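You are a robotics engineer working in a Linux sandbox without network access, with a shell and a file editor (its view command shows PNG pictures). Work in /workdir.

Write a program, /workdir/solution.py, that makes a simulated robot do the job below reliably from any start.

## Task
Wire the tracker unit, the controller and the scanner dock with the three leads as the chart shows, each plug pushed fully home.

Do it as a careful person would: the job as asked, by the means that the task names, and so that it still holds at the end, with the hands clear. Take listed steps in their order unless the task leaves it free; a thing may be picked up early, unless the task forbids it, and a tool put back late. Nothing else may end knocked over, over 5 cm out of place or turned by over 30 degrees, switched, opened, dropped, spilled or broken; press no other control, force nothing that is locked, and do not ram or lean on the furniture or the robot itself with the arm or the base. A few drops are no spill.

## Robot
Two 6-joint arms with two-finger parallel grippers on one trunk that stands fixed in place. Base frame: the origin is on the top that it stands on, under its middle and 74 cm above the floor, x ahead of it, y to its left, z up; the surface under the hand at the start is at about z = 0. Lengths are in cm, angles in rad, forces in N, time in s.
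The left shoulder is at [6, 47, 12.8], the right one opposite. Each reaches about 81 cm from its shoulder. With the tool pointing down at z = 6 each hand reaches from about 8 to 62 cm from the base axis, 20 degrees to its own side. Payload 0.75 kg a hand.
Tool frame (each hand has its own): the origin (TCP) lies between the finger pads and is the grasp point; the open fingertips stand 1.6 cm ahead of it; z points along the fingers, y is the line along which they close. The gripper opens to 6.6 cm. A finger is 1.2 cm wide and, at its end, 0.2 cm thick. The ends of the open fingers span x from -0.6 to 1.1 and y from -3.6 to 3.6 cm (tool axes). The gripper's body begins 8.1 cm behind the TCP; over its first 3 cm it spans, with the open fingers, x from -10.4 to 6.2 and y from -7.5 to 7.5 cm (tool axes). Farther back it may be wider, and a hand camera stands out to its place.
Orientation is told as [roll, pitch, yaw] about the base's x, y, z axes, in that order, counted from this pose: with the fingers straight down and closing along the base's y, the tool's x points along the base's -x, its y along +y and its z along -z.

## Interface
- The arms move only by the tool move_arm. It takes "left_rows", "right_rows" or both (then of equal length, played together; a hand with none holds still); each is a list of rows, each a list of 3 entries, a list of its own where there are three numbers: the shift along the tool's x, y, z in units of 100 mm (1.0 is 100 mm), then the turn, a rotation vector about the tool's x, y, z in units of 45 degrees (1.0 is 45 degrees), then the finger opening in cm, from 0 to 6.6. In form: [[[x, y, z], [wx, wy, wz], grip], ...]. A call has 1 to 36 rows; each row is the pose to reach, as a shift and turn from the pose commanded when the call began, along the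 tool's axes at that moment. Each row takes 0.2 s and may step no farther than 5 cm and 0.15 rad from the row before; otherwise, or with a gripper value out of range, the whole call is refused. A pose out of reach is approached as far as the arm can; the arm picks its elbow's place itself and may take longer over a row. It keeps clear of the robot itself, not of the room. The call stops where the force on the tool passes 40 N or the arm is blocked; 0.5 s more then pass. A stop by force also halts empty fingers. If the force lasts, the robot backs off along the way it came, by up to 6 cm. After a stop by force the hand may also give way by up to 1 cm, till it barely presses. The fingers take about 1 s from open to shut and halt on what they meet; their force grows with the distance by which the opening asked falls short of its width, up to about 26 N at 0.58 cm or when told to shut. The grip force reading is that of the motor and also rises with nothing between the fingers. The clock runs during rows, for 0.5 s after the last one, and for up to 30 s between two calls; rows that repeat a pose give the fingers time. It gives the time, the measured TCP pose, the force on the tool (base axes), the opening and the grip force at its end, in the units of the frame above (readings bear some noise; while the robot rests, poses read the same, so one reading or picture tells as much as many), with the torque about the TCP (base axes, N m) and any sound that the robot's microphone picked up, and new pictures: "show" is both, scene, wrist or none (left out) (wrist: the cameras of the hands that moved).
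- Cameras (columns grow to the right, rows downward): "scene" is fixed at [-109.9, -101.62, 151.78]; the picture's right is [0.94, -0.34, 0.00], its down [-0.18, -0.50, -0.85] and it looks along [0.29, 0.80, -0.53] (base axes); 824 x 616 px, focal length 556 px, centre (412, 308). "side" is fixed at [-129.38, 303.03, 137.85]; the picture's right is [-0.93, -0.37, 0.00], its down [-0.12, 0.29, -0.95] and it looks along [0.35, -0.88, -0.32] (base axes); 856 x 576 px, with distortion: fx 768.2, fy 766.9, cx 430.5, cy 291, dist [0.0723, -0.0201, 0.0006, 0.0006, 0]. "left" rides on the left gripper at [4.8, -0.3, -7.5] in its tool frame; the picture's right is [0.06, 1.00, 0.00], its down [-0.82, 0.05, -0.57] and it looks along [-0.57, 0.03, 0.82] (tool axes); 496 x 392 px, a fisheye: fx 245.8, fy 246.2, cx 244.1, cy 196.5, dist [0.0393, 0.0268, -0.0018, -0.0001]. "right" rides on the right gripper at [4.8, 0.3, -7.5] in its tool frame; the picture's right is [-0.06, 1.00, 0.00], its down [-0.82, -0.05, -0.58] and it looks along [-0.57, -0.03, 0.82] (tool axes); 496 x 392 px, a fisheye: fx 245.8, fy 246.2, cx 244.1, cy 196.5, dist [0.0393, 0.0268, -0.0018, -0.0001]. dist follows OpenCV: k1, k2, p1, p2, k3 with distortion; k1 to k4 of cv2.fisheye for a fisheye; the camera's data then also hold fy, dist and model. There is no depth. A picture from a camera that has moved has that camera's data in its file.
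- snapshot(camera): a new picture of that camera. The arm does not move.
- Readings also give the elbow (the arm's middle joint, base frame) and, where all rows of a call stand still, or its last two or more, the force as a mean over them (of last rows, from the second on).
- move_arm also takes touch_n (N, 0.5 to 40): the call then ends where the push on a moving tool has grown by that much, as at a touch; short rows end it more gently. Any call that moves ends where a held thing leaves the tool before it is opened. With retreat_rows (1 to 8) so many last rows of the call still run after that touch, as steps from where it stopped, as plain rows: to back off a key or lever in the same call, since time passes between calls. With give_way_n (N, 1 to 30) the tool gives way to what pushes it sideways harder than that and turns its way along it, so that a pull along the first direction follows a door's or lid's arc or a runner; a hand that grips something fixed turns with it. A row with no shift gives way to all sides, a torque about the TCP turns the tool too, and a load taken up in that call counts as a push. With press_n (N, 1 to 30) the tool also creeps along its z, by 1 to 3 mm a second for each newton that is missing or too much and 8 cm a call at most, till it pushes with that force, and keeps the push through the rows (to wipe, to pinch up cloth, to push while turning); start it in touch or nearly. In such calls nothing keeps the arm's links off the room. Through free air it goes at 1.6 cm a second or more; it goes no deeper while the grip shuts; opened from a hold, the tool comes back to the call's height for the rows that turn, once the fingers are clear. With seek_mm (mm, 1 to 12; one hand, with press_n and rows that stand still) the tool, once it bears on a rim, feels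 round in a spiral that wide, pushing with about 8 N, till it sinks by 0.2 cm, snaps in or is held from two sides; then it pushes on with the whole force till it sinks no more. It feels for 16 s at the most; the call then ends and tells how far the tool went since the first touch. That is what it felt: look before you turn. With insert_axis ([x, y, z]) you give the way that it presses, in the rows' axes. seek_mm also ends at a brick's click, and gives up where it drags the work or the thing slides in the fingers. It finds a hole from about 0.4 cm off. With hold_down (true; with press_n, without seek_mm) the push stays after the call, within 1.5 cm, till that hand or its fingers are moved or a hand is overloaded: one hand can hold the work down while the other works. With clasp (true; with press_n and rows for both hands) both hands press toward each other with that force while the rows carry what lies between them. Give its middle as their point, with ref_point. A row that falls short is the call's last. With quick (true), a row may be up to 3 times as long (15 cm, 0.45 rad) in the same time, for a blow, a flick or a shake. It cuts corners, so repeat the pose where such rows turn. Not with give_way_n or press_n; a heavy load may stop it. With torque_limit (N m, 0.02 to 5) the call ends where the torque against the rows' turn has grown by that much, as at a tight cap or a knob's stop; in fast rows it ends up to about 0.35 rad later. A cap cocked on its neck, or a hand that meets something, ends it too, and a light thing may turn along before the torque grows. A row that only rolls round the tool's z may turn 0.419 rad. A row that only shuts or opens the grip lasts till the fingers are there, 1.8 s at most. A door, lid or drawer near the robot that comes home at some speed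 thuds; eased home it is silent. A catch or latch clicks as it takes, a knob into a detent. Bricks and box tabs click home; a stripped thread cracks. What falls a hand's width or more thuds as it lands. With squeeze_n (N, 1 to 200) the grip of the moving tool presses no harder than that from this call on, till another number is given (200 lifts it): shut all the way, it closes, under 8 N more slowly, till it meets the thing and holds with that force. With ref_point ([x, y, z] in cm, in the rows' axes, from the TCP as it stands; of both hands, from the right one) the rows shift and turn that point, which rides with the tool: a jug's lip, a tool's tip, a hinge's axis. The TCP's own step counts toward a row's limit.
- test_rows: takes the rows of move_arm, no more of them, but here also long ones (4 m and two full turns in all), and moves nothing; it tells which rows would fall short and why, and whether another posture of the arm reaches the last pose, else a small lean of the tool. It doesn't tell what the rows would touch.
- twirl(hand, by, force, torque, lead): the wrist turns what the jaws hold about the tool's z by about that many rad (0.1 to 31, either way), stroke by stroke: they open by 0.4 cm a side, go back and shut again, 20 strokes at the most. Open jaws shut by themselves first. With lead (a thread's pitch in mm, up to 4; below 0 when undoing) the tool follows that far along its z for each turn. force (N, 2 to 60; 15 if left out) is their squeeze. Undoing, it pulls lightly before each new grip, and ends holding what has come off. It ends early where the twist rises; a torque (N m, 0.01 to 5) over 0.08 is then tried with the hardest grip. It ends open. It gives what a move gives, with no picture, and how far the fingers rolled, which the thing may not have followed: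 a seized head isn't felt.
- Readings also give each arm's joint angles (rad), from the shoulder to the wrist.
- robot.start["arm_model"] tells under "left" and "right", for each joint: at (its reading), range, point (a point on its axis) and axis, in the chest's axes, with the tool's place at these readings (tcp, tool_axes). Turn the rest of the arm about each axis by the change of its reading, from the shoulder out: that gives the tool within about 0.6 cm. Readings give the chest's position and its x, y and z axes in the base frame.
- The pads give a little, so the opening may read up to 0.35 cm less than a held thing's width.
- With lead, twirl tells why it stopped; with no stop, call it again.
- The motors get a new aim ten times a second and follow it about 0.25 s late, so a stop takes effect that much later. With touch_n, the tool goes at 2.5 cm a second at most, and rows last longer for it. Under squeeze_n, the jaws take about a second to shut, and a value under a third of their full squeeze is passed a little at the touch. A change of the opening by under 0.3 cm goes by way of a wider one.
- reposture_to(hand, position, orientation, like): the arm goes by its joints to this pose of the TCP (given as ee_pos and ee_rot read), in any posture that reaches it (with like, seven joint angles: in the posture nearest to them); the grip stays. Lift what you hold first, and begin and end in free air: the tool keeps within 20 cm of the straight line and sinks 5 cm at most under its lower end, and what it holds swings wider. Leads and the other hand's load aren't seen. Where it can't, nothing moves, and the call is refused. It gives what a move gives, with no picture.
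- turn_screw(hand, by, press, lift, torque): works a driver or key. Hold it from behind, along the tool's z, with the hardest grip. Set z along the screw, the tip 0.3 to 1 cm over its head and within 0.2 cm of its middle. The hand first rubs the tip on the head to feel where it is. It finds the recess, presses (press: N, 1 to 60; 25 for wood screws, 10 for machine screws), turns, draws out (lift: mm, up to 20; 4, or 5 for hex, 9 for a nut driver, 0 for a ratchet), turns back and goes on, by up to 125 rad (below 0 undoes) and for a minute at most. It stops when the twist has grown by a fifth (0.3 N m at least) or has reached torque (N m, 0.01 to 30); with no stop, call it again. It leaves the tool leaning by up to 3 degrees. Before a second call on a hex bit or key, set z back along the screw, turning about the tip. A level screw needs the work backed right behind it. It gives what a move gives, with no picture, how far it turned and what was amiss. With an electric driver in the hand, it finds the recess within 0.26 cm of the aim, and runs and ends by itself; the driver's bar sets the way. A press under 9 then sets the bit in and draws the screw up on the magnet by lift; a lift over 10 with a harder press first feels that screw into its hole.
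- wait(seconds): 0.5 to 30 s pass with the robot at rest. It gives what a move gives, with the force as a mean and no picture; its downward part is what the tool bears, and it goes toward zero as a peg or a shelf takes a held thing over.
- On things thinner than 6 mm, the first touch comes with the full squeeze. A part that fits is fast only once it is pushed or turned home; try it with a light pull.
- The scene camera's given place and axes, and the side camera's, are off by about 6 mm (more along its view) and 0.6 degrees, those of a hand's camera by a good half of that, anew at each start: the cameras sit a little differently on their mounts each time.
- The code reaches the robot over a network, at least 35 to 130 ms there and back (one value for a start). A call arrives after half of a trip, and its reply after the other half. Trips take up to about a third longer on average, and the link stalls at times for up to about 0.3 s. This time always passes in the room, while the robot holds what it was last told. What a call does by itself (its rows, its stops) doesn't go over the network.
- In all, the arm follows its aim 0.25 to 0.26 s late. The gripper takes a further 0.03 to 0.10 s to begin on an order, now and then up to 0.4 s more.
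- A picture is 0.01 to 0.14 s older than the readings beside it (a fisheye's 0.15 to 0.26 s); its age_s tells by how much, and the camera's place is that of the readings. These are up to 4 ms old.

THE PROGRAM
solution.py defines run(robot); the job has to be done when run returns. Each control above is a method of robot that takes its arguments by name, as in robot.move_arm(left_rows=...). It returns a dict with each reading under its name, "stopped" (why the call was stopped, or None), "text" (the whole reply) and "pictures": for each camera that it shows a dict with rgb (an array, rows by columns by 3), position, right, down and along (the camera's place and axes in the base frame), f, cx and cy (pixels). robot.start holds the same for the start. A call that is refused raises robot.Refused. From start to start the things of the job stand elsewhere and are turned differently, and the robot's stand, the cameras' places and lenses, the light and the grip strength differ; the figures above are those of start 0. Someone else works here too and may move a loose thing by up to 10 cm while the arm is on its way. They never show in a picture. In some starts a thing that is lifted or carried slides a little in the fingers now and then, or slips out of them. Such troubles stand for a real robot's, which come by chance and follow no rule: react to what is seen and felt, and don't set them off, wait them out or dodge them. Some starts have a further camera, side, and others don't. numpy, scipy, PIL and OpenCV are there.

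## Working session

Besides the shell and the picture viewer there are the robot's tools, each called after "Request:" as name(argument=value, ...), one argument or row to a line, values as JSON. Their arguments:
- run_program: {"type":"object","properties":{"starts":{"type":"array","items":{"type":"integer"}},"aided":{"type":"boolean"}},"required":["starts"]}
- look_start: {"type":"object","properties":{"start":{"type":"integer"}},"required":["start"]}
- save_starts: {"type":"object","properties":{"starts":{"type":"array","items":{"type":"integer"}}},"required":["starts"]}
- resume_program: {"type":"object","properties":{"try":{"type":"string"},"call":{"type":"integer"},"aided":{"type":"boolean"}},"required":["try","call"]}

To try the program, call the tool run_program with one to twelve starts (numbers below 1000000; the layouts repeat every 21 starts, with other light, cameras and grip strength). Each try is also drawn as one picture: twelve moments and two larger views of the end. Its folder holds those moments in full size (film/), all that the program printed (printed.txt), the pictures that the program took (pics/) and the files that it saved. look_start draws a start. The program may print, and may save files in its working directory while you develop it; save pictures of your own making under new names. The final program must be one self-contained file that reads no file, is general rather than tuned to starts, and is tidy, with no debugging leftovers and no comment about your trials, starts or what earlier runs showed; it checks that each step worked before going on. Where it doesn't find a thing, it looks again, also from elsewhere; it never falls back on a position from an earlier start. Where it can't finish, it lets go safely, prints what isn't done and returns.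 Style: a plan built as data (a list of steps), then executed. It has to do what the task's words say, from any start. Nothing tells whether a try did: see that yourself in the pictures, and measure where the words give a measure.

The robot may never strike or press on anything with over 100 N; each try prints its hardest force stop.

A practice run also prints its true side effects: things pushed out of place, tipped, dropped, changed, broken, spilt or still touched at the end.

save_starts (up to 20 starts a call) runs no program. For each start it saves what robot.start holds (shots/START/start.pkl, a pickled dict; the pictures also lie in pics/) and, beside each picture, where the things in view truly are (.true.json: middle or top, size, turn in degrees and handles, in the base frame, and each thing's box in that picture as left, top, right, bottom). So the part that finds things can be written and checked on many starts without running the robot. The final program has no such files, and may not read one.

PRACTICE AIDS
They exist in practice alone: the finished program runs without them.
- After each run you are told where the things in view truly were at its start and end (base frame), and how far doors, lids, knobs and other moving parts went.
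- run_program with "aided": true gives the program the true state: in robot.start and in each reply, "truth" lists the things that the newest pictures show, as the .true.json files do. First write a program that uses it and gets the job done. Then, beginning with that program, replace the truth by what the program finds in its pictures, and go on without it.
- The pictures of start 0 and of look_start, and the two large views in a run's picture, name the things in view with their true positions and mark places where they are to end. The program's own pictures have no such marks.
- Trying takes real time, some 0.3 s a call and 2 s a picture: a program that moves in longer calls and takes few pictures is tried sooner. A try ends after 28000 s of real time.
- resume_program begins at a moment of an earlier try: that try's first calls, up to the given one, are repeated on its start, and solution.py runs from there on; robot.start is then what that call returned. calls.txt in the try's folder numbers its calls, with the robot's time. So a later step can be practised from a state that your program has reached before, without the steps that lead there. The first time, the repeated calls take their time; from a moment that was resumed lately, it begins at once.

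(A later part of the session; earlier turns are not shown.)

```bash
cd /workdir; sed -n 1,290p src/d_job.py
```

```text
# --------------------------------------------------------------------------------------- job

PAD = np.array([0.3, 0.0, 1.0])  # the place between the pads that holds a plug's axis
HAND_SPREAD = np.array([0.3, 0.3, 0.3, 0.015, 0.015, 0.015])
IN_HAND = np.array([0.5, 0.15, 0.5, 0.03, 0.2, 0.05])
IN_SOCKET = np.array([0.6, 0.08, 0.08, 0.03, 0.05, 0.05])
AIM_OFFSETS = ((0, 0), (0, 0), (0, 0.15), (0, -0.15), (0.15, 0), (-0.15, 0), (0, 0.28), (0, -0.28))
FIRM_PUSH, GREATEST_PUSH = 16.0, 26.0
EMPTY_GAP = 0.12

# tool and held: the tool's pose in the plug's axes, before and after the fingers have turned the
# plug square to them. spot: where to lay the plug down for a better grasp, or None if this one
# takes it to its socket.
Grasp = namedtuple("Grasp", "hand tool held opening spot")


def grasp_pose(pitch, along, turn=0.0):
    """The tool's pose, in a plug's axes, that pinches it at this place along its axis."""
    T = tool_pose((0, 0, 0), 0, pitch, turn)
    return shifted(T, (along, 0, 0) - place(T, PAD))


WORKING_PITCH = -0.3
WORKING_GRASP = grasp_pose(WORKING_PITCH, -1.7)


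def lying(T):
    """A plug's pose without its roll and with only a little pitch."""
    return pose(T[:3, 3], euler(0, np.clip(-np.arcsin(T[2, 0]), -0.15, 0.15), heading(T)))


class Job:
    def __init__(self, robot):
        self.bench = Bench()
        self.hands = [Hand(robot, "left"), Hand(robot, "right")]
        self.hand = self.hands[1]  # the hand at work
        self.wiring = {}  # socket: colour
        self.seen = {}  # socket: where its plug was last seen
        self.clutter = {colour: np.zeros(TABLE.shape[:2]) for colour in LEADS}
        self.hold = None  # the pose of the held plug in the tool's axes

    # ---- looking

    def use(self, hand):
        if hand is not self.hand:
            self.hand.travel(self.hand.rest)
        self.hand = hand

    def masked(self, view):
        """The pixels taken up by the fingers and by the plugs in the sockets."""
        hidden = view.hidden
        for name, colour in self.bench.plugged.items():
            hidden = hidden | covered(view, self.bench.socket(name), LEADS[colour].body, LEADS[colour].boot)
        return hidden

    def look(self):
        view = self.hand.snap()
        if self.bench.locate(view, HAND_SPREAD, self.masked(view)):
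            self.hand.learn(view)
        return view

    def survey(self):
        """Calibrates the hand cameras and finds the units."""
        groups = [[] for _ in self.hands]
        for x, z, pitch, places in ((21, 17, -0.58, (36, 20, 4)), (19, 15, -0.55, (28, 12, -2)),
                                    (22, 19, -0.5, (41, 24, 8))):
            for hand, views in zip(self.hands, groups):
                self.use(hand)
                for y in places:
                    hand.travel(tool_pose((x, y * hand.side, z), 0, pitch))
                    views.append(hand.snap())
                hand.travel(tool_pose((18, 20 * hand.side, 18), 0, 0.2))
                hand.mount = calibrate_mount(views + [hand.snap()])
                for view in views:
                    view.mount = hand.mount
                    view.mask_fingers()
            try:
                self.bench.survey(groups)
            except Trouble as trouble:
                print("looking again:", trouble)
                continue
            for hand, views in zip(self.hands, groups):
                for view in views:
                    hand.learn(view)
            return
        raise Trouble("the units are not found")

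    def read_chart(self):
        """Rules out the sockets that no line leaves, until two are left for each lead."""
        controller, lines = self.bench.units["controller"], {}
        self.use(min(self.hands, key=lambda hand: hand.radius(controller)))
        for yaw, x in product((0, 0.25, -0.25), (0, 5, -6)):
            self.hand.travel(controller @ tool_pose((x, 0, 19), 0, -0.58, yaw))
            lines.update(lines_on_chart(self.hand.snap(), controller))
            wiring = {name: colour for name, colour in COLOUR_FOR.items() if lines.get(name, True)}
            if sorted(wiring.values()) == sorted(2 * list(LEADS)):
                self.wiring = wiring
                return
        raise Trouble("the chart cannot be read")

    def note_leads(self, view, colour):
        """Notes where cables lie, and returns the loose plugs of a colour in the picture."""
        hidden = self.masked(view)
        pixels, shown = from_above(view, hidden)
        for other in LEADS:
            self.clutter[other][shown] = sample(likeness(view.smooth, other), pixels[shown])
        return find_plugs(view, colour, hidden)

    def search(self, colours, attempt=0):
        """Looks over the whole table and gives each empty socket a loose plug of its lead."""
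        sightings = {colour: [] for colour in colours}
        x, z, pitch, places = ((21, 19, 0.3, (42, 14)), (27, 16, 0.2, (52, 32, 8)),
                               (16, 22, 0.45, (28, 6)))[attempt]
        for hand in sorted(self.hands, key=lambda hand: hand is not self.hand):
            self.use(hand)
            for y in places:
                hand.travel(tool_pose((x, y * hand.side, z), 0, pitch))
                view = self.look()
                for colour in colours:
                    sightings[colour] += [(share - 0.02 * np.linalg.norm(T[:3, 3] - view.camera[:3, 3]), T)
                                          for T, share in self.note_leads(view, colour)]
        for colour in colours:
            self.assign(colour, [T for _, T in sorted(sightings[colour], key=lambda entry: -entry[0])])

    def assign(self, colour, sightings):
        """Gives each empty socket of a lead the nearer of its plugs; the best sightings are first."""
        empty = [name for name in self.wiring
                 if self.wiring[name] == colour and name not in self.bench.plugged]
        plugs = []
        for T in sightings:
            if len(plugs) < len(empty) and all(distance(T, other) > 6 for other in plugs):
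                plugs.append(T)
        for name in empty:
            self.seen.pop(name, None)
        costs = [[distance(self.bench.socket(name), T) ** 2 for T in plugs] for name in empty]
        self.seen.update({empty[i]: plugs[j] for i, j in zip(*linear_sum_assignment(costs))})

    def hands_for(self, name):
        """The hands, the one nearer to the socket first."""
        return sorted(self.hands, key=lambda hand: hand.radius(self.bench.socket(name)))

    def nearest_plug(self, name, view, limit):
        plugs = [T for T, _ in self.note_leads(view, self.wiring[name])]
        distances = [distance(T, self.seen[name]) for T in plugs]
        return lying(plugs[np.argmin(distances)]) if plugs and min(distances) < limit else None

    def find(self, name):
        """Looks down on the loose plug for a socket, searching for it if it has gone."""
        for attempt in range(4):
            if name in self.seen:
                above = tool_pose((*(self.seen[name] @ MIDDLE)[:2, 3] + (3, 0), SAFE_HEIGHT), 0, 0.2)
                self.use(min(self.hands_for(name), key=lambda hand: max(hand.radius(above), 52)))
                out = above[:2, 3] - self.hand.shoulder
                above[:2, 3] += out * max(0, 19 / np.linalg.norm(out) - 1)
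                above[0, 3] = max(above[0, 3], np.sqrt(max(0, 13 ** 2 - above[1, 3] ** 2)))
                self.hand.travel(above)
                plug = self.nearest_plug(name, self.look(), 14)
                if plug is not None:
                    self.seen[name] = plug
                    return plug
            if attempt < 3:
                self.search([self.wiring[name]], attempt)
        raise Trouble("the plug is not found")

    def see_held(self, name):
        """Measures how the plug lies in the fingers; returns its tip's place in the socket's axes."""
        hand, colour = self.hand, self.wiring[name]
        lead, view = LEADS[colour], hand.snap()
        guess = view.tool @ self.hold
        for slid in (0, -0.7, 0.7):
            plug, share = fit_plug(view, colour, guess @ pose((slid, 0, 0)), IN_HAND, pinched=True)
            if share > 0.7:
                break
        else:
            raise Trouble("the plug is not seen in the fingers")
        hold = inverse(view.tool) @ plug
        up = unit_vectors(np.cross(hold[:3, 0], (0, 1, 0)))
        self.hold = pose(hold[:3, 3], np.array([hold[:3, 0], np.cross(up, hold[:3, 0]), up]).T)
        if self.bench.locate(view, HAND_SPREAD, self.masked(view) | covered(view, plug, lead.body, lead.pin, lead.boot)):
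            hand.learn(view)
        self.seen[name] = view.tool @ self.hold
        return place(inverse(self.bench.socket(name)) @ self.seen[name], (lead.length, 0, 0))

    # ---- planning

    def littered(self, points, colours=LEADS):
        """The share of these places on the table where a lead lies."""
        cells = (points[:, :2] - TABLE[0, 0, :2]) / CELL
        return np.mean(np.max([sample(self.clutter[colour], cells[:, ::-1]) for colour in colours], 0))

    def hindrance(self, plug, along, skew, opening):
        """How much lies beside a plug where the fingers would come down and close."""
        half = opening / 2 + 0.5
        swept = place(flat_pose(along, 0, skew), list(product(np.linspace(-0.8, 0.8, 7),
                                                              np.linspace(-half, half, 25), [0])))
        own_width = np.where((-3.6 < swept[:, 0]) & (swept[:, 0] < 0.6), 1.3, 0.9)
        return self.littered(place(plug, swept[np.abs(swept[:, 1]) > own_width]))

    def fits(self, tool, opening, margin=0.6):
        """Whether the hand can come down to this pose and shut, clear of units and their plugs."""
        above = [shifted(tool, (0, 0, z)) for z in (0, 1.5, 3, 5, 8)]
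        return min(self.bench.clearance(above, hand_points(opening)),
                   self.bench.clearance([tool], hand_points(1.0))) > margin

    def reaches(self, hand, *tools):
        poses = [hand.tool]
        for tool in tools:
            poses += hand.way_over(poses[-1], tool, SAFE_HEIGHT if len(poses) == 1 else 8)
        return hand.reaches(poses[1:])

    def free_spots(self, name, plug):
        """Places from which the working grasp can take a plug to this socket, the best first."""
        socket, inserter = self.bench.socket(name), self.hands_for(name)[0]
        others = [colour for colour in LEADS if colour != self.wiring[name]]
        area, spots = box_points((-4, 1), (-2.5, 2.5), (0, 0)), []
        area = np.r_[area, area + 0.4, area - 0.4]
        for x, y, turn in product(np.arange(-20, -5, 2.0), np.arange(-18, 19, 2.0), (0, 0.5, -0.5, 1, -1)):
            spot = socket @ flat_pose(x, y, turn, PLUG_RADIUS - SOCKET_HEIGHT)
            taking, way = spot @ WORKING_GRASP, distance(spot, plug)
            if 22 < inserter.radius(taking) < 54 and distance(taking, np.eye(4)) > 15 and way > 2.5:
                cost = 0.3 * way + 0.2 * np.hypot(x + 10, y) + 2 * abs(turn)
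                cost += 2 * abs(wrapped(heading(spot) - heading(plug)))
                spots.append((cost + 60 * self.littered(place(spot, area), others), spot))
        return [spot for _, spot in sorted(spots, key=lambda entry: entry[0])]

    def choose_spot(self, spots, hand, start, held):
        """The best of the spots to which a hand can carry a plug from the tool's pose start."""
        usable = (spot for spot in spots[:200]
                  if self.fits(spot @ WORKING_GRASP, 4, 1.5) and self.fits(spot @ held, 3.5, 1.0))
        return next((spot for spot in islice(usable, 0, 16, 3) if self.reaches(hand, start, spot @ held)), None)

    def grasp_options(self, name, plug, hand, direct):
        """Ways to pinch a plug, the best first: (tool, held, opening). Direct ones fit a socket."""
        places, pitches, flips = {-1.7: 0, -2.1: 0.4, -1.35: 0.4}, (WORKING_PITCH,), (0,)
        if not direct:
            end = max(0.8, LEADS[self.wiring[name]].length - 0.6)
            places.update({-0.7: 0.5, -2.7: 0.5, 0.8: 1.5, end: 1.5, -3.7: 1.5, -5.0: 2})
            pitches, flips = (-0.55, -0.3, -0.1, 0.1, 0.3, 0.5), (0, np.pi)
        options = []
        for along, skew, width in product(places, (0, 0.4, -0.4, 0.75, -0.75), (4.0, 2.9)):
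            opening = min((width + 1.2 * abs(np.sin(skew))) / np.cos(skew), WIDE_OPEN)
            hindrance = self.hindrance(plug, along, skew, opening)
            if direct and (hindrance > 0.03 or abs(skew) > 0.5):
                continue
            for pitch, flip in product(pitches, flips):
                tool = grasp_pose(pitch, along, flip + skew)
                room = hand.room(plug @ tool, opening)
                cost = (places[along] + (4 - width) / 2 + 2 * abs(pitch - WORKING_PITCH) + 3 * abs(skew)
                        + flip + 100 * hindrance + 3 * max(0, 1 - room))
                if room > -1.5:
                    options.append((cost, tool, grasp_pose(pitch, along, flip), opening))
        return (option[1:] for option in sorted(options, key=lambda option: option[0])
                if self.fits(plug @ option[1], option[3]))

    def choose_grasp(self, name, plug):
        """The best way to take a plug: straight to its socket, or else to a better place."""
        socket, spots = self.bench.socket(name), None
        hands = sorted(self.hands, key=lambda hand: hand is not self.hand)
        for direct, hand in product((True, False), hands):
            if hand.radius(plug) > 59 or direct and hand.radius(socket) > 57:
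                continue
            for tool, held, opening in islice(self.grasp_options(name, plug, hand, direct), 120):
                self.use(hand)
                if abs(hand.grip - opening) > 0.4 and hand.room(plug @ tool, WIDE_OPEN) < 2.5:
                    hand.set_grip(opening)  # the reach is reckoned with the fingers as they stand
                start = plug @ tool @ pose((0.3, 0, 0))
                if direct and self.reaches(hand, start, socket @ held):
                    return Grasp(hand, tool, held, opening, None)
                if not direct and self.reaches(hand, start):
                    spots = spots or self.free_spots(name, plug)
                    spot = self.choose_spot(spots, hand, start, held)
                    if spot is not None:
                        return Grasp(hand, tool, held, opening, spot)
        raise Trouble("no hand can take the plug where it lies")

    # ---- moving plugs

    def approach(self, name, grasp):
        """Brings the open fingers down round the plug. False if it turns out to lie elsewhere."""
        hand, plug = grasp.hand, self.seen[name]
        hand.travel(shifted(plug @ grasp.tool, (0, 0, 7)), grasp.opening)
        for height, limit in ((3, 3.0), (0, 1.0)):
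            found = self.nearest_plug(name, self.look(), 14)
            if found is None:
                return False
            self.seen[name] = found
            if apart(found, plug) > limit + 3 or not self.fits(found @ grasp.tool, grasp.opening, 0.3):
                return False
            plug = found
            hand.settle(shifted(plug @ grasp.tool, (0, 0, height)), speed=1.5)
```

```bash
cd /workdir; sed -n 290,560p src/d_job.py
```

```text
            hand.settle(shifted(plug @ grasp.tool, (0, 0, height)), speed=1.5)
        return self.centre(name, grasp.tool, ON_TABLE)

    def centre(self, name, tool, spread):
        """Corrects the open fingers' place round the plug by sight."""
        hand = self.hand
        for _ in range(3):
            view = self.look()
            plug, share = fit_plug(view, self.wiring[name], self.seen[name], spread)
            if share < 0.5:
                return False
            self.seen[name] = lying(plug)
            goal = self.seen[name] @ tool
            if np.linalg.norm(goal[:3, 3] - view.tool[:3, 3]) < 0.17:
                break
            hand.settle(goal, speed=1.0)
        return True

    def pinch(self, held):
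        self.hand.set_grip(0)
        if self.hand.gap < EMPTY_GAP:
            raise Trouble("the fingers closed on nothing")
        self.hold = inverse(held)

    def carry(self, name, goal, height):
        """Takes the held plug to a pose of the tool, past the units and the plugs in them."""
        hand, lead = self.hand, LEADS[self.wiring[name]]
        points = np.r_[hand_points(hand.gap), place(self.hold, np.r_[lead.pin, lead.body][::3])]
        start = hand.tool
        margin = min(1.0, self.bench.clearance([start, goal], points) - 0.2)
        for level, back in product((height, 9, 11, SAFE_HEIGHT), (0, 4, 8)):
            via = shifted(start, (-back, 0, 0))
            poses = line(start, via, 2.5) + hand.way_over(via, goal, level)
            if self.bench.clearance(poses, points) > margin and hand.reaches(poses):
                hand.move(*poses)
                return
        raise Trouble("there is no free way for the plug")

    def lay_down(self, name, spot):
        hand = self.hand
        goal = spot @ inverse(self.hold)
        self.carry(name, shifted(goal, (0, 0, 2)), 4)
        self.look()
        hand.move(shifted(goal, (0, 0, 0.25)), speed=0.7)
        self.release(3.5)
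        self.seen[name] = spot
        self.lift()

    def release(self, opening):
        self.hold = None
        self.hand.set_grip(opening)

    def aim(self, name, depth, offset=(0, 0)):
        """The tool's pose that puts the held plug's tip this deep into the socket."""
        length = LEADS[self.wiring[name]].length
        return self.bench.socket(name) @ pose((depth - length, *offset)) @ inverse(self.hold)

    def push(self, name, stance, depth, force, offset):
        """Pushes along the socket's axis with the tool turned as in the stance; the fingers swivel
        on the plug only to stay off the unit. Returns the tip's place."""
        hand = self.hand
        pinched = place(self.hold, place(inverse(self.hold), PAD) * [1, 0, 0])
        point = place(self.aim(name, depth, offset), pinched)
        for swivel in np.arange(0, 0.3, 0.03):
            goal = pose(point, stance[:3, :3] @ euler(0, -swivel, 0)) @ pose(-pinched)
            if self.bench.clearance([goal], hand_points(hand.gap)) > 0.45:
                break
        hand.bear(goal, force * self.bench.socket(name)[:3, 0], point)
        return self.see_held(name)

    def well_held(self):
        pad = place(inverse(self.hold), PAD)
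        slant = np.arccos(np.clip(self.hold[:3, 0] @ WORKING_GRASP[0, :3], -1, 1))
        return -2.7 < pad[0] < -1.1 and abs(pad[2]) < 0.7 and slant < 0.3

    def enter(self, name):
        """Aims the tip at the hole and pushes lightly until it is in. Returns the tip's place."""
        hand = self.hand
        self.see_held(name)
        hand.poise(self.aim(name, -1.2))
        self.see_held(name)
        for offset in np.array(AIM_OFFSETS) + (0, LEADS[self.wiring[name]].rise):
            if not self.well_held():
                raise Trouble("the plug has shifted in the fingers")
            for _ in range(4):
                hand.poise(self.aim(name, -0.6, offset))
                if np.linalg.norm(self.see_held(name)[1:] - offset) < 0.13:
                    break
            stance = self.aim(name, 0)
            for force in (1.5, 4.5, 8):
                tip = self.push(name, stance, 0.3, force, offset)
                if tip[0] > 0.22:
                    return tip
                if tip[0] < 0.1 and np.linalg.norm(tip[1:]) > 0.3:
                    break
            self.push(name, stance, -0.7, 0, offset)
        raise Trouble("the plug does not find the hole")

    def drive_home(self, name, tip):
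        """Pushes harder and harder until the plug has snapped in and goes no further, then lets
        go of it. Tells whether it got that far."""
        hand, length = self.hand, LEADS[self.wiring[name]].length
        stance, offset = self.aim(name, 0), np.clip(tip[1:], -0.15, 0.15)
        force, home = 4.0, False
        while force <= GREATEST_PUSH and not home:
            before, tip = tip, self.push(name, stance, min(tip[0] + 0.3, length), force, offset)
            advance = tip[0] - before[0]
            home = force >= FIRM_PUSH and advance < 0.06 and tip[0] > length - 0.3
            force = max(force + (3 if advance < 0.15 else 0.3), FIRM_PUSH * ("snap" in hand.heard))
            if not self.well_held():
                break
        if self.push(name, stance, tip[0], 0, offset)[0] < 0.5 * length:
            raise Trouble("the plug does not go in")
        self.release(3.2)
        return home

    def depth_short(self, name):
        """How far the plug stands out from its home in the socket; None if it is not there."""
        colour, socket, view = self.wiring[name], self.bench.socket(name), self.look()
        for out in np.arange(0, LEADS[colour].length, 0.8):
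            plug, share = fit_plug(view, colour, socket @ pose((-out, 0, 0)), IN_SOCKET)
            seat = (inverse(socket) @ plug)[:3, 3]
            if share > 0.6 and np.hypot(*seat[1:]) < 0.8:
                self.seen[name] = plug
                return -seat[0]
        return None

    def seat(self, name):
        """With the open hand at a socket: grasps the plug that sticks in it and pushes it home."""
        self.bench.plugged.pop(name, None)
        self.hand.settle(lying(self.seen[name]) @ WORKING_GRASP, speed=1.0)
        if not self.centre(name, WORKING_GRASP, IN_SOCKET):
            raise Trouble("the plug has left the socket")
        self.pinch(WORKING_GRASP)
        return self.drive_home(name, self.see_held(name))

    def confirm(self, name, pushed_home):
        """Sees that the plug is home, pushing it again if it is not, and lifts the hand."""
        for allowed in (0.16, 0.2, 0.25, 0.3):
            short = self.depth_short(name)
            if short is None:
                break
            if pushed_home and short < allowed:
                self.bench.plugged[name] = self.wiring[name]
                self.lift()
                return
            pushed_home = self.seat(name)
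        raise Trouble("the plug is not home")

    def lift(self):
        tool = self.hand.tool
        if tool[2, 3] < SAFE_HEIGHT - 1:
            near = self.bench.clearance([tool], hand_points(self.hand.gap)) < 1.5
            self.hand.move(shifted(tool, (-0.8 * near, 0, 3)),
                           shifted(tool, (-1.2 * near, 0, SAFE_HEIGHT - tool[2, 3])), speed=1.5)

    # ---- steps

    def connect(self, name):
        for _ in range(6):
            grasp = self.choose_grasp(name, self.find(name))
            if not self.approach(name, grasp):
                continue
            self.pinch(grasp.held)
            self.hand.move(shifted(self.hand.tool, (0, 0, 1.2)), speed=0.4)
            if grasp.spot is not None:
                self.lay_down(name, grasp.spot)
                continue
            self.see_held(name)
            self.carry(name, self.aim(name, -1.8), 8)
            self.confirm(name, self.drive_home(name, self.enter(name)))
            return
        raise Trouble("the plug could not be taken")

    def check(self, name):
        self.use(self.hands_for(name)[0])
        self.hand.travel(shifted(self.bench.socket(name) @ WORKING_GRASP, (-2, 0, 6)), 4.0)
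        self.bench.plugged.pop(name, None)
        self.confirm(name, True)

    def let_go(self, name):
        """Lays down what the hand holds and lifts the hand clear."""
        hand = self.hand
        if self.hold is not None:
            self.seen[name] = hand.tool @ self.hold
        if self.hold is not None and hand.gap > EMPTY_GAP:
            back = shifted(hand.tool, (-3 * (self.bench.clearance([hand.tool], hand_points(2)) < 6), 0, 0))
            try:
                hand.move(back, speed=0.7)
                plug = hand.tool @ self.hold
                spot = self.choose_spot(self.free_spots(name, plug), hand, hand.tool, inverse(self.hold))
                self.lay_down(name, flat_pose(*plug[:2, 3], heading(plug), PLUG_RADIUS) if spot is None else spot)
            except Trouble as trouble:
                print("while laying the plug down:", trouble)
        self.release(max(hand.grip, 3.5))
        self.lift()

    def withdraw(self):
        for hand in self.hands:
            hand.travel(hand.rest)


# -------------------------------------------------------------------------------------- plan

Step = namedtuple("Step", "action socket tries")
TRIES = 5


def make_plan(job):
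    """The steps. A plug that lies where another lead will hang goes before that lead. Otherwise
    the longest lead is last, and the plugs nearest to the trunk are first."""
    sockets = {name: job.bench.socket(name) for name in job.wiring}
    plugs = {name: job.seen.get(name, sockets[name]) @ MIDDLE for name in job.wiring}

    def cost(name):
        total = 0.002 * min(distance(plugs[name], np.eye(4)), 25)
        for other in job.wiring:
            x, y, _ = place(inverse(sockets[name]), plugs[other][:3, 3])
            if job.wiring[other] == job.wiring[name]:
                total += 0.002 * distance(sockets[name], sockets[other])
            elif other in waiting:
                total += np.clip(1 + x / 25, 0, 1) * np.clip(1.5 - abs(y) / 5, 0, 1)
        return total

    waiting, order = list(job.wiring), []
    while waiting:
        order.append(min(waiting, key=cost))
        waiting.remove(order[-1])
    return [Step(action, name, 0) for action in ("connect", "check") for name in order]


def execute(job, plan):
    """Runs the steps. One that fails is tried again after the other connections."""
    queue = deque(plan)
    while queue:
        action, name, tries = queue.popleft()
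        try:
            if action == "connect":
                job.connect(name)
            elif name in job.bench.plugged:
                job.check(name)
        except Trouble as trouble:
            print(f"{action} {name}: {trouble}")
            job.let_go(name)
            if tries + 1 < TRIES:
                connections = [step for step in queue if step.action == "connect"]
                checks = [step for step in plan if step.action == "check"]
                queue = deque(connections + [Step("connect", name, tries + 1)] + checks)


def run(robot):
    job = Job(robot)
    try:
        job.survey()
        job.read_chart()
        job.search(LEADS)
        execute(job, make_plan(job))
        job.withdraw()
    except (Trouble, robot.Refused) as trouble:
        print("stopped:", trouble)
    missing = [name for name in job.wiring if name not in job.bench.plugged]
    print("not connected: " + ", ".join(missing) if missing else "all three leads are connected")
```

```bash
cd /workdir; cat src/b_plug.py src/b_chart.py; cat lib.py; cat plugs.py; cat sheet.py
```

```text
# ------------------------------------------------------------------------------------- plugs

def rings(*profile):
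    """Points on a body of revolution about x, from (x, radius) pairs."""
    angles = np.arange(32) * np.pi / 16
    return np.array([(x, r * np.cos(a), r * np.sin(a)) for x, r in profile for a in angles])


def chamfered(*profile):
    """Corners of a bar along x, from (x, half width, half height, chamfer) sections."""
    return np.array([(x, sy * (w - c * k), sz * (h - c * (1 - k))) for x, w, h, c in profile
                     for sy in (1, -1) for sz in (1, -1) for k in (0, 1)])


# A plug's origin is the middle of the front of its body, which lies on the socket when home.
ROUND_BODY = rings((0, 0.756), (-0.6, 0.803), (-2.24, 0.81), (-2.8, 0.76), (-3.095, 0.57))
SQUARE_BODY = chamfered((0, 0.87, 0.785, 0.23), (-0.025, 0.895, 0.81, 0.23),
                        (-2.8, 0.895, 0.81, 0.23), (-3.005, 0.685, 0.6, 0.23))
ROUND_BOOT, SQUARE_BOOT = rings((-3.095, 0.417), (-4.17, 0.29)), rings((-3.005, 0.432), (-4.2, 0.292))
CABLE_END = rings((-4.25, 0.3), (-5.5, 0.3))
Lead = namedtuple("Lead", "kind tints body boot pin length rise")
LEADS = {  # tints: the mixes of red, green and blue in which the lead stands out
    "blue": Lead("usb", np.float32([(-0.7, -0.3, 1)]), SQUARE_BODY, SQUARE_BOOT,
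                 chamfered((0, 0.6, 0.39, 0), (1.2, 0.6, 0.39, 0)), 1.2, 0.0),
    "green": Lead("barrel", np.float32([(-0.7, 1, -0.3)]), ROUND_BODY, ROUND_BOOT,
                  rings((0, 0.28), (0.95, 0.28)), 0.95, 0.08),
    "yellow": Lead("jack", np.float32([(0, 1, -1), (1, 0, -1)]), ROUND_BODY, ROUND_BOOT,
                   rings((0, 0.32), (3.0, 0.32)), 3.0, 0.08),
}
COLOUR_FOR = {name: colour for *_, sockets in UNITS.values() for name, kind in sockets
              for colour, lead in LEADS.items() if lead.kind == kind}
MIDDLE = pose((-1.5, 0, 0))
PLUG_RADIUS = 0.8


def covered(view, T, *parts, margin=2):
    """The pixels that these convex parts of a plug cover."""
    mask = np.zeros(view.hidden.shape, np.uint8)
    for part in parts:
        hull = cv2.convexHull(np.round(view.project(place(T, part))).astype(np.int32))
        cv2.fillConvexPoly(mask, hull, 1)
    return cv2.dilate(mask, np.ones((2 * margin + 1,) * 2, np.uint8)) > 0


def silhouette(view, T, body, count=80):
    """Points along the outline of a convex part, with their pixels and outward normals."""
    pixels = view.project(place(T, body))
    corners = cv2.convexHull(pixels.astype(np.float32), returnPoints=False)[:, 0]
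    following = np.roll(corners, -1)
    sides = pixels[following] - pixels[corners]
    run = np.r_[0, np.cumsum(np.linalg.norm(sides, axis=1))]
    where = np.interp(np.linspace(0, run[-1], count, endpoint=False), run, np.arange(len(run)))
    k, share = where.astype(int), (where % 1)[:, None]
    points = body[corners[k]] * (1 - share) + body[following[k]] * share
    spots = pixels[corners[k]] + sides[k] * share
    normals = unit_vectors(sides[k, ::-1] * [1, -1])
    normals *= np.sign(np.sum(normals * (spots - pixels.mean(0)), 1))[:, None]
    return points, spots, normals


def likeness(rgb, colour):
    """From 0 to 1, how much each pixel has the lead's colour, whatever the light."""
    amount = np.min(rgb @ LEADS[colour].tints.T, -1)
    return np.clip(np.minimum(amount / (rgb.max(-1) + 8) / 0.45, amount / 40) * 2 - 1, 0, 1)


def fit_plug(view, colour, guess, spread, pinched=False):
    """Fits a plug to its outline. spread tells how sure the guess is, along and about the plug's
    own axes. Returns the pose and the share of the outline that agrees with it."""
    lead = LEADS[colour]
    hidden = np.zeros_like(view.hidden) if pinched else view.hidden
    coarse, fine = 100 * likeness(view.smooth, colour), view.smooth @ lead.tints[0]
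    darkness, x = -view.smooth.max(2), np.zeros(6)

    def moved(v):
        return guess @ MIDDLE @ nudged(np.eye(4), v) @ inverse(MIDDLE)

    def edges(part, count, image, behind, reach):
        points, pixels, normals = silhouette(view, moved(x), part, count)
        seen = view.shows(pixels, hidden | behind)
        found, strength = trace_edges(image, pixels, normals, reach)
        weight = np.clip(strength / (np.percentile(strength, 70) + 1), 0, 1) * (strength > 3)
        if pinched and reach < 3:  # the fingers shade the middle of the body
            weight *= np.where(np.abs(points[:, 0] + 1.4) < 0.9, 0.25, 1)
        return [column[seen] for column in (points, found, normals, weight)]

    def offsets(v):
        return np.sum((view.project(place(moved(v), points)) - found) * normals, 1)

    for reach in (16, 12, 8, 5, 3, 2, 1.5, 1.5):
        parts = [edges(lead.body, 80, coarse if reach > 2 else fine, covered(view, moved(x), lead.boot), reach)]
        if reach < 4:
            from_behind = place(inverse(moved(x)), view.camera[:3, 3])[0] < -3.3
            behind = covered(view, moved(x), CABLE_END, *([] if from_behind else [lead.body]), margin=0)
            parts.append(edges(lead.boot, 36, darkness, behind, reach))
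        points, found, normals, weight = (np.concatenate(column) for column in zip(*parts))
        if np.count_nonzero(weight) < 20:
            return guess, 0.0
        x = robust_fit(lambda v: offsets(v) * weight / 0.4, x, lambda v: v / spread * max(1, reach / 2), reach)
    return moved(x), np.sum((np.abs(offsets(x)) < 1.0) & (weight > 0.05)) / max(len(points), 70)


CELL = 0.25
TABLE = np.stack(np.meshgrid(np.arange(-6, 42, CELL), np.arange(-62, 62, CELL), [PLUG_RADIUS],
                             indexing="ij"), -1)[:, :, 0]
ON_TABLE = np.array([0.5, 0.5, 0.15, 0.02, 0.05, 0.1])


def from_above(view, hidden):
    """The pixel of each cell of the table, and whether the picture shows it steeply enough."""
    pixels = view.project(TABLE)
    steep = np.linalg.norm(TABLE - view.camera[:3, 3], axis=-1) < 2.1 * view.camera[2, 3]
    return pixels, view.shows(pixels, hidden) & steep


def find_plugs(view, colour, hidden):
    """The plugs of a colour that lie on the table, as (pose, agreeing share of the outline)."""
    amount, light = likeness(view.smooth, colour) * ~hidden, view.smooth.max(2)
    pixels, shown = from_above(view, hidden)
    blobs = cv2.GaussianBlur(sample(amount, pixels) * shown, (0, 0), 0.7 / CELL)
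    peaks = (blobs > 0.42) & (blobs == cv2.dilate(blobs, np.ones((19, 19), np.uint8)))
    body = [(x, y, 0) for x in np.linspace(-2.7, -0.3, 5) for y in (-0.45, 0, 0.45)]
    around = [(x, y, 0) for x in (-2.7, -1.5, -0.3) for y in (-1.4, 1.4)] + [(0.6, 0, 0), (1.2, 0, 0)]
    boot, cable = [(-3.55, 0, 0), (-3.9, 0, 0)], [(-4.7, 0, 0), (-5.1, 0, -0.1)]
    plugs = []
    for spot in TABLE[peaks]:
        guesses = [flat_pose(spot[0] + dx, spot[1] + dy, yaw, PLUG_RADIUS) @ inverse(MIDDLE)
                   for dx in (-0.5, 0, 0.5) for dy in (-0.5, 0, 0.5) for yaw in np.arange(32) * np.pi / 16]

        def seen(image, points, poses):
            return sample(image, view.project([place(T, points) for T in poses])).mean(1)

        def score(poses):
            dark = 1 - seen(light, boot, poses) / (seen(light, around, poses) + 1)
            return (2 * seen(amount, body, poses) - seen(amount, around, poses)
                    + 0.7 * dark + 0.5 * seen(amount, cable, poses))

        first = guesses[np.argmax(score(guesses))]
        turned = first @ MIDDLE @ flat_pose(0, 0, np.pi) @ inverse(MIDDLE)
        fits = [fit_plug(view, colour, guess, ON_TABLE) for guess in (first, turned)]
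        best = max(fits, key=lambda fit: fit[1] + score([fit[0]])[0])
        if best[1] > 0.5 and score([best[0]])[0] > 1.2:
            plugs.append(best)
    return plugs


# ------------------------------------------------------------------------------------- chart

CHART_CELL = 0.1


def chart_picture(view, controller):
    """The picture redrawn upright and without distortion, on a wall behind the controller."""
    z, y = np.meshgrid(np.arange(38, 4, -CHART_CELL), np.arange(38, -38, -CHART_CELL), indexing="ij")
    pixels = view.project(place(controller, np.stack([np.full_like(y, 34), y, z], -1)))
    image = cv2.remap(view.smooth, *pixels.astype(np.float32).transpose(2, 0, 1), cv2.INTER_LINEAR)
    return image * view.shows(pixels)[..., None]


def on_panel(image, corners, across, up):
    """The colours on a grid of places, given as shares of a panel's width and height."""
    across, up = (share[..., None] for share in np.meshgrid(across, up))
    lower, upper = (corners[a] * (1 - across) + corners[b] * across for a, b in ((0, 1), (3, 2)))
    return np.stack([sample(image[..., c], lower * (1 - up) + upper * up) for c in range(3)], -1)


def find_panels(image):
    """The dark boxes on white paper that stand for units: {unit: corners, from the lower left}."""
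    paper, panels = np.percentile(image.min(2), 94), {}
    dark = (image.min(2) < 0.62 * paper).astype(np.uint8)
    for operation, size in ((cv2.MORPH_OPEN, 3), (cv2.MORPH_CLOSE, 5)):
        dark = cv2.morphologyEx(dark, operation, np.ones((size, size)))
    for outline in cv2.findContours(dark, cv2.RETR_LIST, cv2.CHAIN_APPROX_SIMPLE)[0]:
        if 0 < cv2.contourArea(outline, True) < 12 / CHART_CELL ** 2:  # lettering and sockets
            cv2.fillPoly(dark, [outline], 1)
    dark = cv2.morphologyEx(dark, cv2.MORPH_OPEN, np.ones((25, 25)))
    for outline in cv2.findContours(dark, cv2.RETR_LIST, cv2.CHAIN_APPROX_NONE)[0]:
        points = np.float32(outline[:, 0])
        corners = points[np.argmax(points @ [[-1, 1, 1, -1], [1, 1, -1, -1]], 0)]
        width, height = np.linalg.norm(corners[[1, 3]] - corners[0], axis=1) * CHART_CELL
        if not (4 < height < 11 and 0.8 * height < width < 4 * height
                and abs(cv2.contourArea(outline) / cv2.contourArea(corners) - 1) < 0.15):
            continue
        steps = np.linspace(0.15, 0.85, 8)
        beside = on_panel(image, corners, [-0.8 / width, 1 + 0.8 / width], steps)
        red, green, _ = np.median(on_panel(image, corners, steps, steps), (0, 1))
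        if np.median(beside, 0).min() > 0.7 * paper:
            panels["tracker unit" if red > 1.8 * green else
                   "controller" if width > 1.7 * height else "scanner dock"] = corners
    return panels


def lines_on_chart(view, controller):
    """For each socket on the panels in view, whether a line in its lead's colour leaves it."""
    image, lines = chart_picture(view, controller), {}
    for unit, corners in find_panels(image).items():
        sockets = UNITS[unit][3]
        for k, (name, _) in enumerate(sockets):
            across = (k + np.linspace(0.1, 0.9, 30)) / len(sockets)
            strip = on_panel(image, corners, across, np.linspace(-0.16, -0.04, 6)).mean(0)
            tints = LEADS[COLOUR_FOR[name]].tints
            lines[name] = np.min(strip / np.median(strip, 0) @ tints.T, 1).max() > 0.08
    return lines


import pickle, sys, os
for f in ('a_base','b_plug','b_chart','c_hand','d_job'):
    exec(compile(open(f'/workdir/src/{f}.py').read(),f,'exec'))
from mont import mont
np.set_printoptions(precision=3, suppress=True, linewidth=200)
def show(T): return np.r_[T[:3,3],np.degrees(Rotation.from_matrix(T[:3,:3]).as_euler('xyz'))]
def showt(T): return np.r_[T[:3,3],np.degrees(Rotation.from_matrix(T[:3,:3]@FINGERS_DOWN).as_euler('xyz'))]
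def deg(t): return np.r_[t[:3],np.degrees(t[3:])]
def mkview(d):
    v=View.__new__(View); v.__dict__.update(d); v.rgb=cv2.imdecode(d['jpg'],1)
    v.smooth=cv2.GaussianBlur(v.rgb.astype(np.float32),(0,0),0.5); v.mask_fingers(); return v
class Lazy(dict):
    def __getitem__(s,k): return mkview(dict.__getitem__(s,k))
def load(run):
    L,V,U=pickle.load(open(f'/workdir/runs/{run}/log.pkl','rb'))[:3]
    b=Bench(); b.units=U
    return L,Lazy(V),b
def draw(v,pts,c=None,S=4,size=120):
    P=[v.project(p) for p in pts]
    if c is None: c=P[0].mean(0).astype(int)
    im=cv2.resize(cv2.getRectSubPix(v.rgb[...,::-1].copy(),(size,size),(float(c[0])-.5,float(c[1])-.5)),None,fx=S,fy=S,interpolation=cv2.INTER_CUBIC)
    for p,col in zip(P,[(0,0,255),(255,255,0),(255,0,255),(0,255,0)]*3):
        for q in p: cv2.circle(im,tuple(np.round((q-c+size/2+.5)*S-.5).astype(int)),1,col,-1)
    return im
import json,glob,numpy as np
def truth(s):
    th={}
    for f in glob.glob(f'/workdir/shots/{s}/pics/*.true.json'):
        for t in json.load(open(f))['things']:
            th[(t['name'],tuple(t.get('centre',t.get('top',[0]))))]=t
    return list(th.values())
if __name__=='__main__':
  for s in range(20):
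    th=truth(s)
    print(s,' | '.join('%s %5.1f %5.1f %4.0f'%(t['name'][0],*t['centre'][:2],t['yaw']+90) for t in sorted(th,key=lambda t:(t['name'],t['centre'][1])) if 'plug' in t['name']), set(t['name'] for t in th if 'plug' not in t['name'] and 'lead' not in t['name']))
# python3 sheet.py run from to [step] [cols] [scale]: wrist pictures of a run, turned upright
import sys
from lib import *
run,a,b=sys.argv[1],int(sys.argv[2]),int(sys.argv[3])
step=int(sys.argv[4]) if len(sys.argv)>4 else 1; cols=int(sys.argv[5]) if len(sys.argv)>5 else 4; sc=float(sys.argv[6]) if len(sys.argv)>6 else 0.8
L,V,_=load(run); ks=[k for k in sorted(V) if a<=k<=b][::step][:24]; ims=[]
for k in ks:
    d=dict.__getitem__(V,k); im=cv2.imdecode(d['jpg'],1)[::-1,::-1,::-1].copy(); im=cv2.resize(im,None,fx=sc,fy=sc,interpolation=cv2.INTER_AREA if sc<1 else cv2.INTER_CUBIC)
    cv2.putText(im,'%d %s'%(k,d['hand'][0]),(4,16),0,0.55,(0,255,255),2); ims.append(im)
while len(ims)%cols: ims.append(ims[0]*0)
cv2.imwrite('/tmp/a.png',np.vstack([np.hstack(ims[i:i+cols]) for i in range(0,len(ims),cols)]))
```

```bash
cd /workdir; for r in 8 10 12; do echo "#### $r"; ls -la runs/019_start$r | head -20; ls runs/019_start$r/pics | wc -l; tail -5 runs/019_start$r/calls.txt | cut -c1-200; tail -8 runs/019_start$r/trace.txt | cut -c1-200; cat runs/019_start$r/printed.txt | tail -5; done; df -h /workdir; free -m
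```

```text
#### 8
total 1184
drwxr-xr-x  4 agent agent    4096 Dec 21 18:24 .
drwxr-xr-x 45 agent agent    4096 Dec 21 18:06 ..
-rw-r--r--  1 agent agent    6442 Jan  1  1970 calls.txt
drwxr-xr-x  2 agent agent    4096 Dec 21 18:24 film
-rw-r--r--  1 agent agent 1077593 Jan  1  1970 film.png
drwxr-xr-x  2 agent agent   12288 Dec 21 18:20 pics
-rw-r--r--  1 agent agent       0 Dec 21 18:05 printed.txt
-rw-r--r--  1 agent agent   72853 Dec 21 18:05 solution.py
-rw-r--r--  1 agent agent   16549 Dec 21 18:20 trace.txt
254
310 489.4 s test_rows
311 492.1 s move_arm
312 492.2 s snapshot
313 494.8 s move_arm
314 495.9 s move_arm
 300   held q 0.93 loc 26 pad [-1.65  0.   -0.16] rot [ 0.83 -0.04] tip [ 2.99 -0.1  -0.04] [2.01 0.08] F [-13.16  -1.06  -8.54] 1.43
 300  push [2.99 0.  ] [[0.02 0.06]]
 302   held q 0.97 loc 26 pad [-1.67  0.   -0.14] rot [ 0.05 -0.01] tip [ 2.94 -0.07  0.04] [0.85 0.23] F [ 2.22 -2.14 -3.17] 1.43
 304   short 0.05 q 1.00 loc 45 [-0.05  0.02  0.06 -0.97  1.02  0.21]
 305 ===== connect TRIGGER () {} t=483
 308   plug [ 22.71 -34.49   0.51   0.     1.42  -1.09] loc 34 tool [ 24.22 -35.29  13.81  -1.52  11.76  -0.82]
 310  grasp right [  0.   -17.19   0.  ] along -1.4 open 4.0 None
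 312   plug [ 22.6  -34.56   0.83   0.    -0.45  -1.4 ] loc 28 tool [ 21.28 -34.36   8.36  -0.27 -16.21  -0.31]
#### 10
total 1432
drwxr-xr-x  4 agent agent    4096 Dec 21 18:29 .
drwxr-xr-x 45 agent agent    4096 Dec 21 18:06 ..
-rw-r--r--  1 agent agent    7362 Jan  1  1970 calls.txt
drwxr-xr-x  2 agent agent    4096 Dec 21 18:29 film
-rw-r--r--  1 agent agent 1334996 Jan  1  1970 film.png
drwxr-xr-x  2 agent agent   12288 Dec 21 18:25 pics
-rw-r--r--  1 agent agent       0 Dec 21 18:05 printed.txt
-rw-r--r--  1 agent agent   72853 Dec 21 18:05 solution.py
-rw-r--r--  1 agent agent   19002 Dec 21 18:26 trace.txt
294
354 586.8 s move_arm
355 589.6 s move_arm
356 589.8 s snapshot
357 599.6 s move_arm
358 612.9 s move_arm
 343 ===== check POWER
 345   short 0.06 q 1.00 loc 93 [-0.06  0.    0.07 -0.18  0.3  -0.24]
 346 ===== check SYNC
 349   short 0.11 q 1.00 loc 64 [-0.11  0.02  0.09 -0.24  0.38  0.05]
 350 ===== check DATA
 352   short 0.1 q 1.00 loc 120 [-0.1   0.04 -0.01  0.41 -0.69 -0.32]
 353 ===== check TRIGGER
 356   short 0.11 q 1.00 loc 66 [-0.11  0.    0.09 -0.14  0.85  0.43]
#### 12
total 1444
drwxr-xr-x  4 agent agent    4096 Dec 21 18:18 .
drwxr-xr-x 45 agent agent    4096 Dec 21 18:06 ..
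-rw-r--r--  1 agent agent    5413 Jan  1  1970 calls.txt
drwxr-xr-x  2 agent agent    4096 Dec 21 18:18 film
-rw-r--r--  1 agent agent 1354987 Jan  1  1970 film.png
drwxr-xr-x  2 agent agent   12288 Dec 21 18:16 pics
-rw-r--r--  1 agent agent       0 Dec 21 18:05 printed.txt
-rw-r--r--  1 agent agent   72853 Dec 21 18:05 solution.py
-rw-r--r--  1 agent agent   14265 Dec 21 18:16 trace.txt
224
261 431.1 s snapshot
262 434.6 s move_arm
263 434.8 s snapshot
264 438.6 s move_arm
265 438.7 s snapshot
 246   plug [24.06 30.82  0.72  0.   -0.38 -7.67] loc 48 tool [ 22.28  30.9    4.69  -0.19 -17.46  -8.46]
 253   centre True [24.06 30.79  0.71  0.   -0.96 -7.28] q 1.00 off [ 0.04  0.01 -0.05  0.44 -0.05  0.09] F [ 3.06 -2.27 -1.08]
 254   pinch 1.69
 256   held q 1.00 loc 27 pad [-1.82 -0.01  0.03] rot [-0.18  0.67] tip [-3.09 -1.69 -3.07] [-1.   -6.97] F [-0.14  0.5  -3.36] 1.69
 259   held q 1.00 loc 57 pad [-1.81 -0.    0.02] rot [-0.06  0.51] tip [-1.88 -0.03 -0.13] [ 0.5  -0.07] F [ 0.5  -0.49  1.92] 1.69
 261   held q 1.00 loc 49 pad [-1.82 -0.01  0.03] rot [0.   0.53] tip [-1.21 -0.02  0.03] [ 0.27 -0.26] F [-0.16  0.11 -0.33] 1.69
 263   held q 1.00 loc 39 pad [-1.82 -0.01  0.03] rot [0.08 0.55] tip [-0.55 -0.01 -0.01] [ 0.2  -0.03] F [ 0.09 -0.17 -0.42] 1.69
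 263  push [0.3 1.5] [[0. 0.]]
Filesystem      Size  Used Avail Use% Mounted on
/dev/vda        252G  2.7G   79G   4% /
               total        used        free      shared  buff/cache   available
Mem:            3987         398        3494          13         333        3588
Swap:              0           0           0
```

```bash
cd /workdir; python3 plugs.py; for r in 0 1 6 9 2 3 4; do echo "$r: $(wc -l < runs/019_start$r/calls.txt) $(ls runs/019_start$r/pics | wc -l) $(ls -la runs/019_start$r/log.pkl)"; done
```

```text
0 b  16.3  14.6   -7 | b  19.2  38.4   -7 | g  23.9 -16.5    5 | g  21.9   6.4    5 | y  15.5 -20.9   -5 | y  21.8  52.8   -5 {'wiring chart'}
1 b  12.1   6.6  -22 | b  21.1  28.8  -22 | g  16.7 -14.9   -8 | g  20.0   7.9   -8 | y  14.6 -34.5   -4 | y  19.5  39.4   -4 {'wiring chart'}
2 b  18.4  -1.5   14 | b  12.7  21.8   14 | g  20.6 -35.7   17 | g  13.8 -13.7   17 | y  19.2 -41.6    1 | y  18.6  32.4    0 set()
3 b  20.8  12.6   17 | b  13.9  35.6   17 | g  13.4 -14.8   18 | g   6.7   7.1   19 | y  19.1 -32.7   -7 | y  22.4  41.2   -3 {'wiring chart'}
4 b  16.3   3.1   -5 | b  18.4  27.0   -5 | g  11.1 -14.4   15 | g   5.4   7.9   14 | y  20.6 -34.9   -2 | y  23.1  39.0   -2 {'wiring chart'}
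5 b  16.3  12.3  -18 | b  23.5  35.2  -18 | g  10.5 -24.7  -21 | g  18.5  -3.1  -20 | y  20.9 -21.4    0 | y  21.0  52.7    0 {'wiring chart'}
6 b   6.8   7.6  -19 | b  14.7  30.4  -19 | g  13.5 -25.6  -10 | g  14.8  -2.5   -9 | y  22.9 -24.5   -4 | y  24.5  49.5   -1 {'wiring chart'}
7 b   6.8  -9.8  -34 | b  19.8  10.4  -36 | g  17.5 -26.1  -10 | g  21.4  -3.4  -10 | y  23.4 -44.1    1 | y  22.0  29.9    3 set()
8 b   9.1  12.0  -31 | b  21.6  32.5  -32 | g  12.7 -20.9  -21 | g  20.9   0.7  -21 | y  22.4 -34.0    2 | y  19.4  39.9    2 {'wiring chart'}
9 b  16.6   6.1  -17 | b  23.7  29.0  -17 | g  15.4 -10.8   25 | g   5.6  10.0   25 | y  12.9 -33.0   -7 | y  21.9  40.5   -7 {'wiring chart'}
10 b  12.9   8.5    4 | b  10.8  31.8    2 | g  15.8 -23.1  -18 | g  22.8  -1.1  -18 | y  27.1 -44.3    6 | y  19.0  29.3    5 {'wiring chart'}
11 b  20.6  13.1   25 | b  10.7  35.0   25 | g  16.9 -20.4    3 | g  13.6   2.3    2 | y  31.4 -39.1    6 | y  22.8  34.4    5 {'wiring chart'}
12 b  11.0  10.0  -29 | b  22.6  31.0  -29 | g  15.8 -21.0   -6 | g  18.4   1.9   -6 | y  14.8 -37.3   -2 | y  17.3  36.7   -2 {'wiring chart'}
13 b  15.2  -1.4  -20 | b  23.3  21.2  -20 | g  11.7 -31.9  -26 | g  21.8 -11.2  -26 | y  20.7 -43.0    1 | y  18.8  31.0    1 set()
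14 b  15.9   6.6  -10 | b  19.9  30.3  -10 | g  24.3 -21.5    2 | g  23.4   1.5    2 | y  15.3 -33.7   -4 | y  20.9  40.1   -4 {'wiring chart'}
15 b  21.9  12.0   17 | b  14.8  35.0   17 | g  20.3 -16.7   25 | g  10.6   4.1   24 | y  21.9 -22.6    1 | y  20.8  51.4    1 {'wiring chart'}
16 b  12.9  10.6  -26 | b  23.3  32.2  -26 | g  19.6 -17.3    0 | g  19.5   5.8    0 | y  20.7 -25.4   -3 | y  24.9  48.5   -3 {'wiring chart'}
17 b  18.2  -0.9  -12 | b  23.1  22.6  -12 | g  14.5 -31.8   -6 | g  16.9  -8.9   -6 | y  19.2 -37.5    4 | y  13.8  36.3    4 set()
18 b  13.7  -4.4   17 | b   8.4  19.1   16 | g  19.3 -32.5   35 | g   7.3 -12.8   36 | y  22.8 -45.8    4 | y  14.7  27.8   13 set()
19 b  23.5  -1.3   14 | b  17.9  22.0   14 | g  18.5 -30.1   30 | g   6.9 -10.1   30 | y  22.1 -40.9   10 | y   9.7  32.0   10 set()
0: 460 354 -rw-r--r-- 1 agent agent 9992095 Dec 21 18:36 runs/019_start0/log.pkl
1: 417 330 -rw-r--r-- 1 agent agent 8605564 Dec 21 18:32 runs/019_start1/log.pkl
6: 461 334 -rw-r--r-- 1 agent agent 9696302 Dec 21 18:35 runs/019_start6/log.pkl
9: 403 302 -rw-r--r-- 1 agent agent 8384825 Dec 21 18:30 runs/019_start9/log.pkl
2: 770 560 -rw-r--r-- 1 agent agent 15474273 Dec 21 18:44 runs/019_start2/log.pkl
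3: 503 348 -rw-r--r-- 1 agent agent 9031852 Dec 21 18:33 runs/019_start3/log.pkl
4: 1095 342 -rw-r--r-- 1 agent agent 12086403 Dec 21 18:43 runs/019_start4/log.pkl
```

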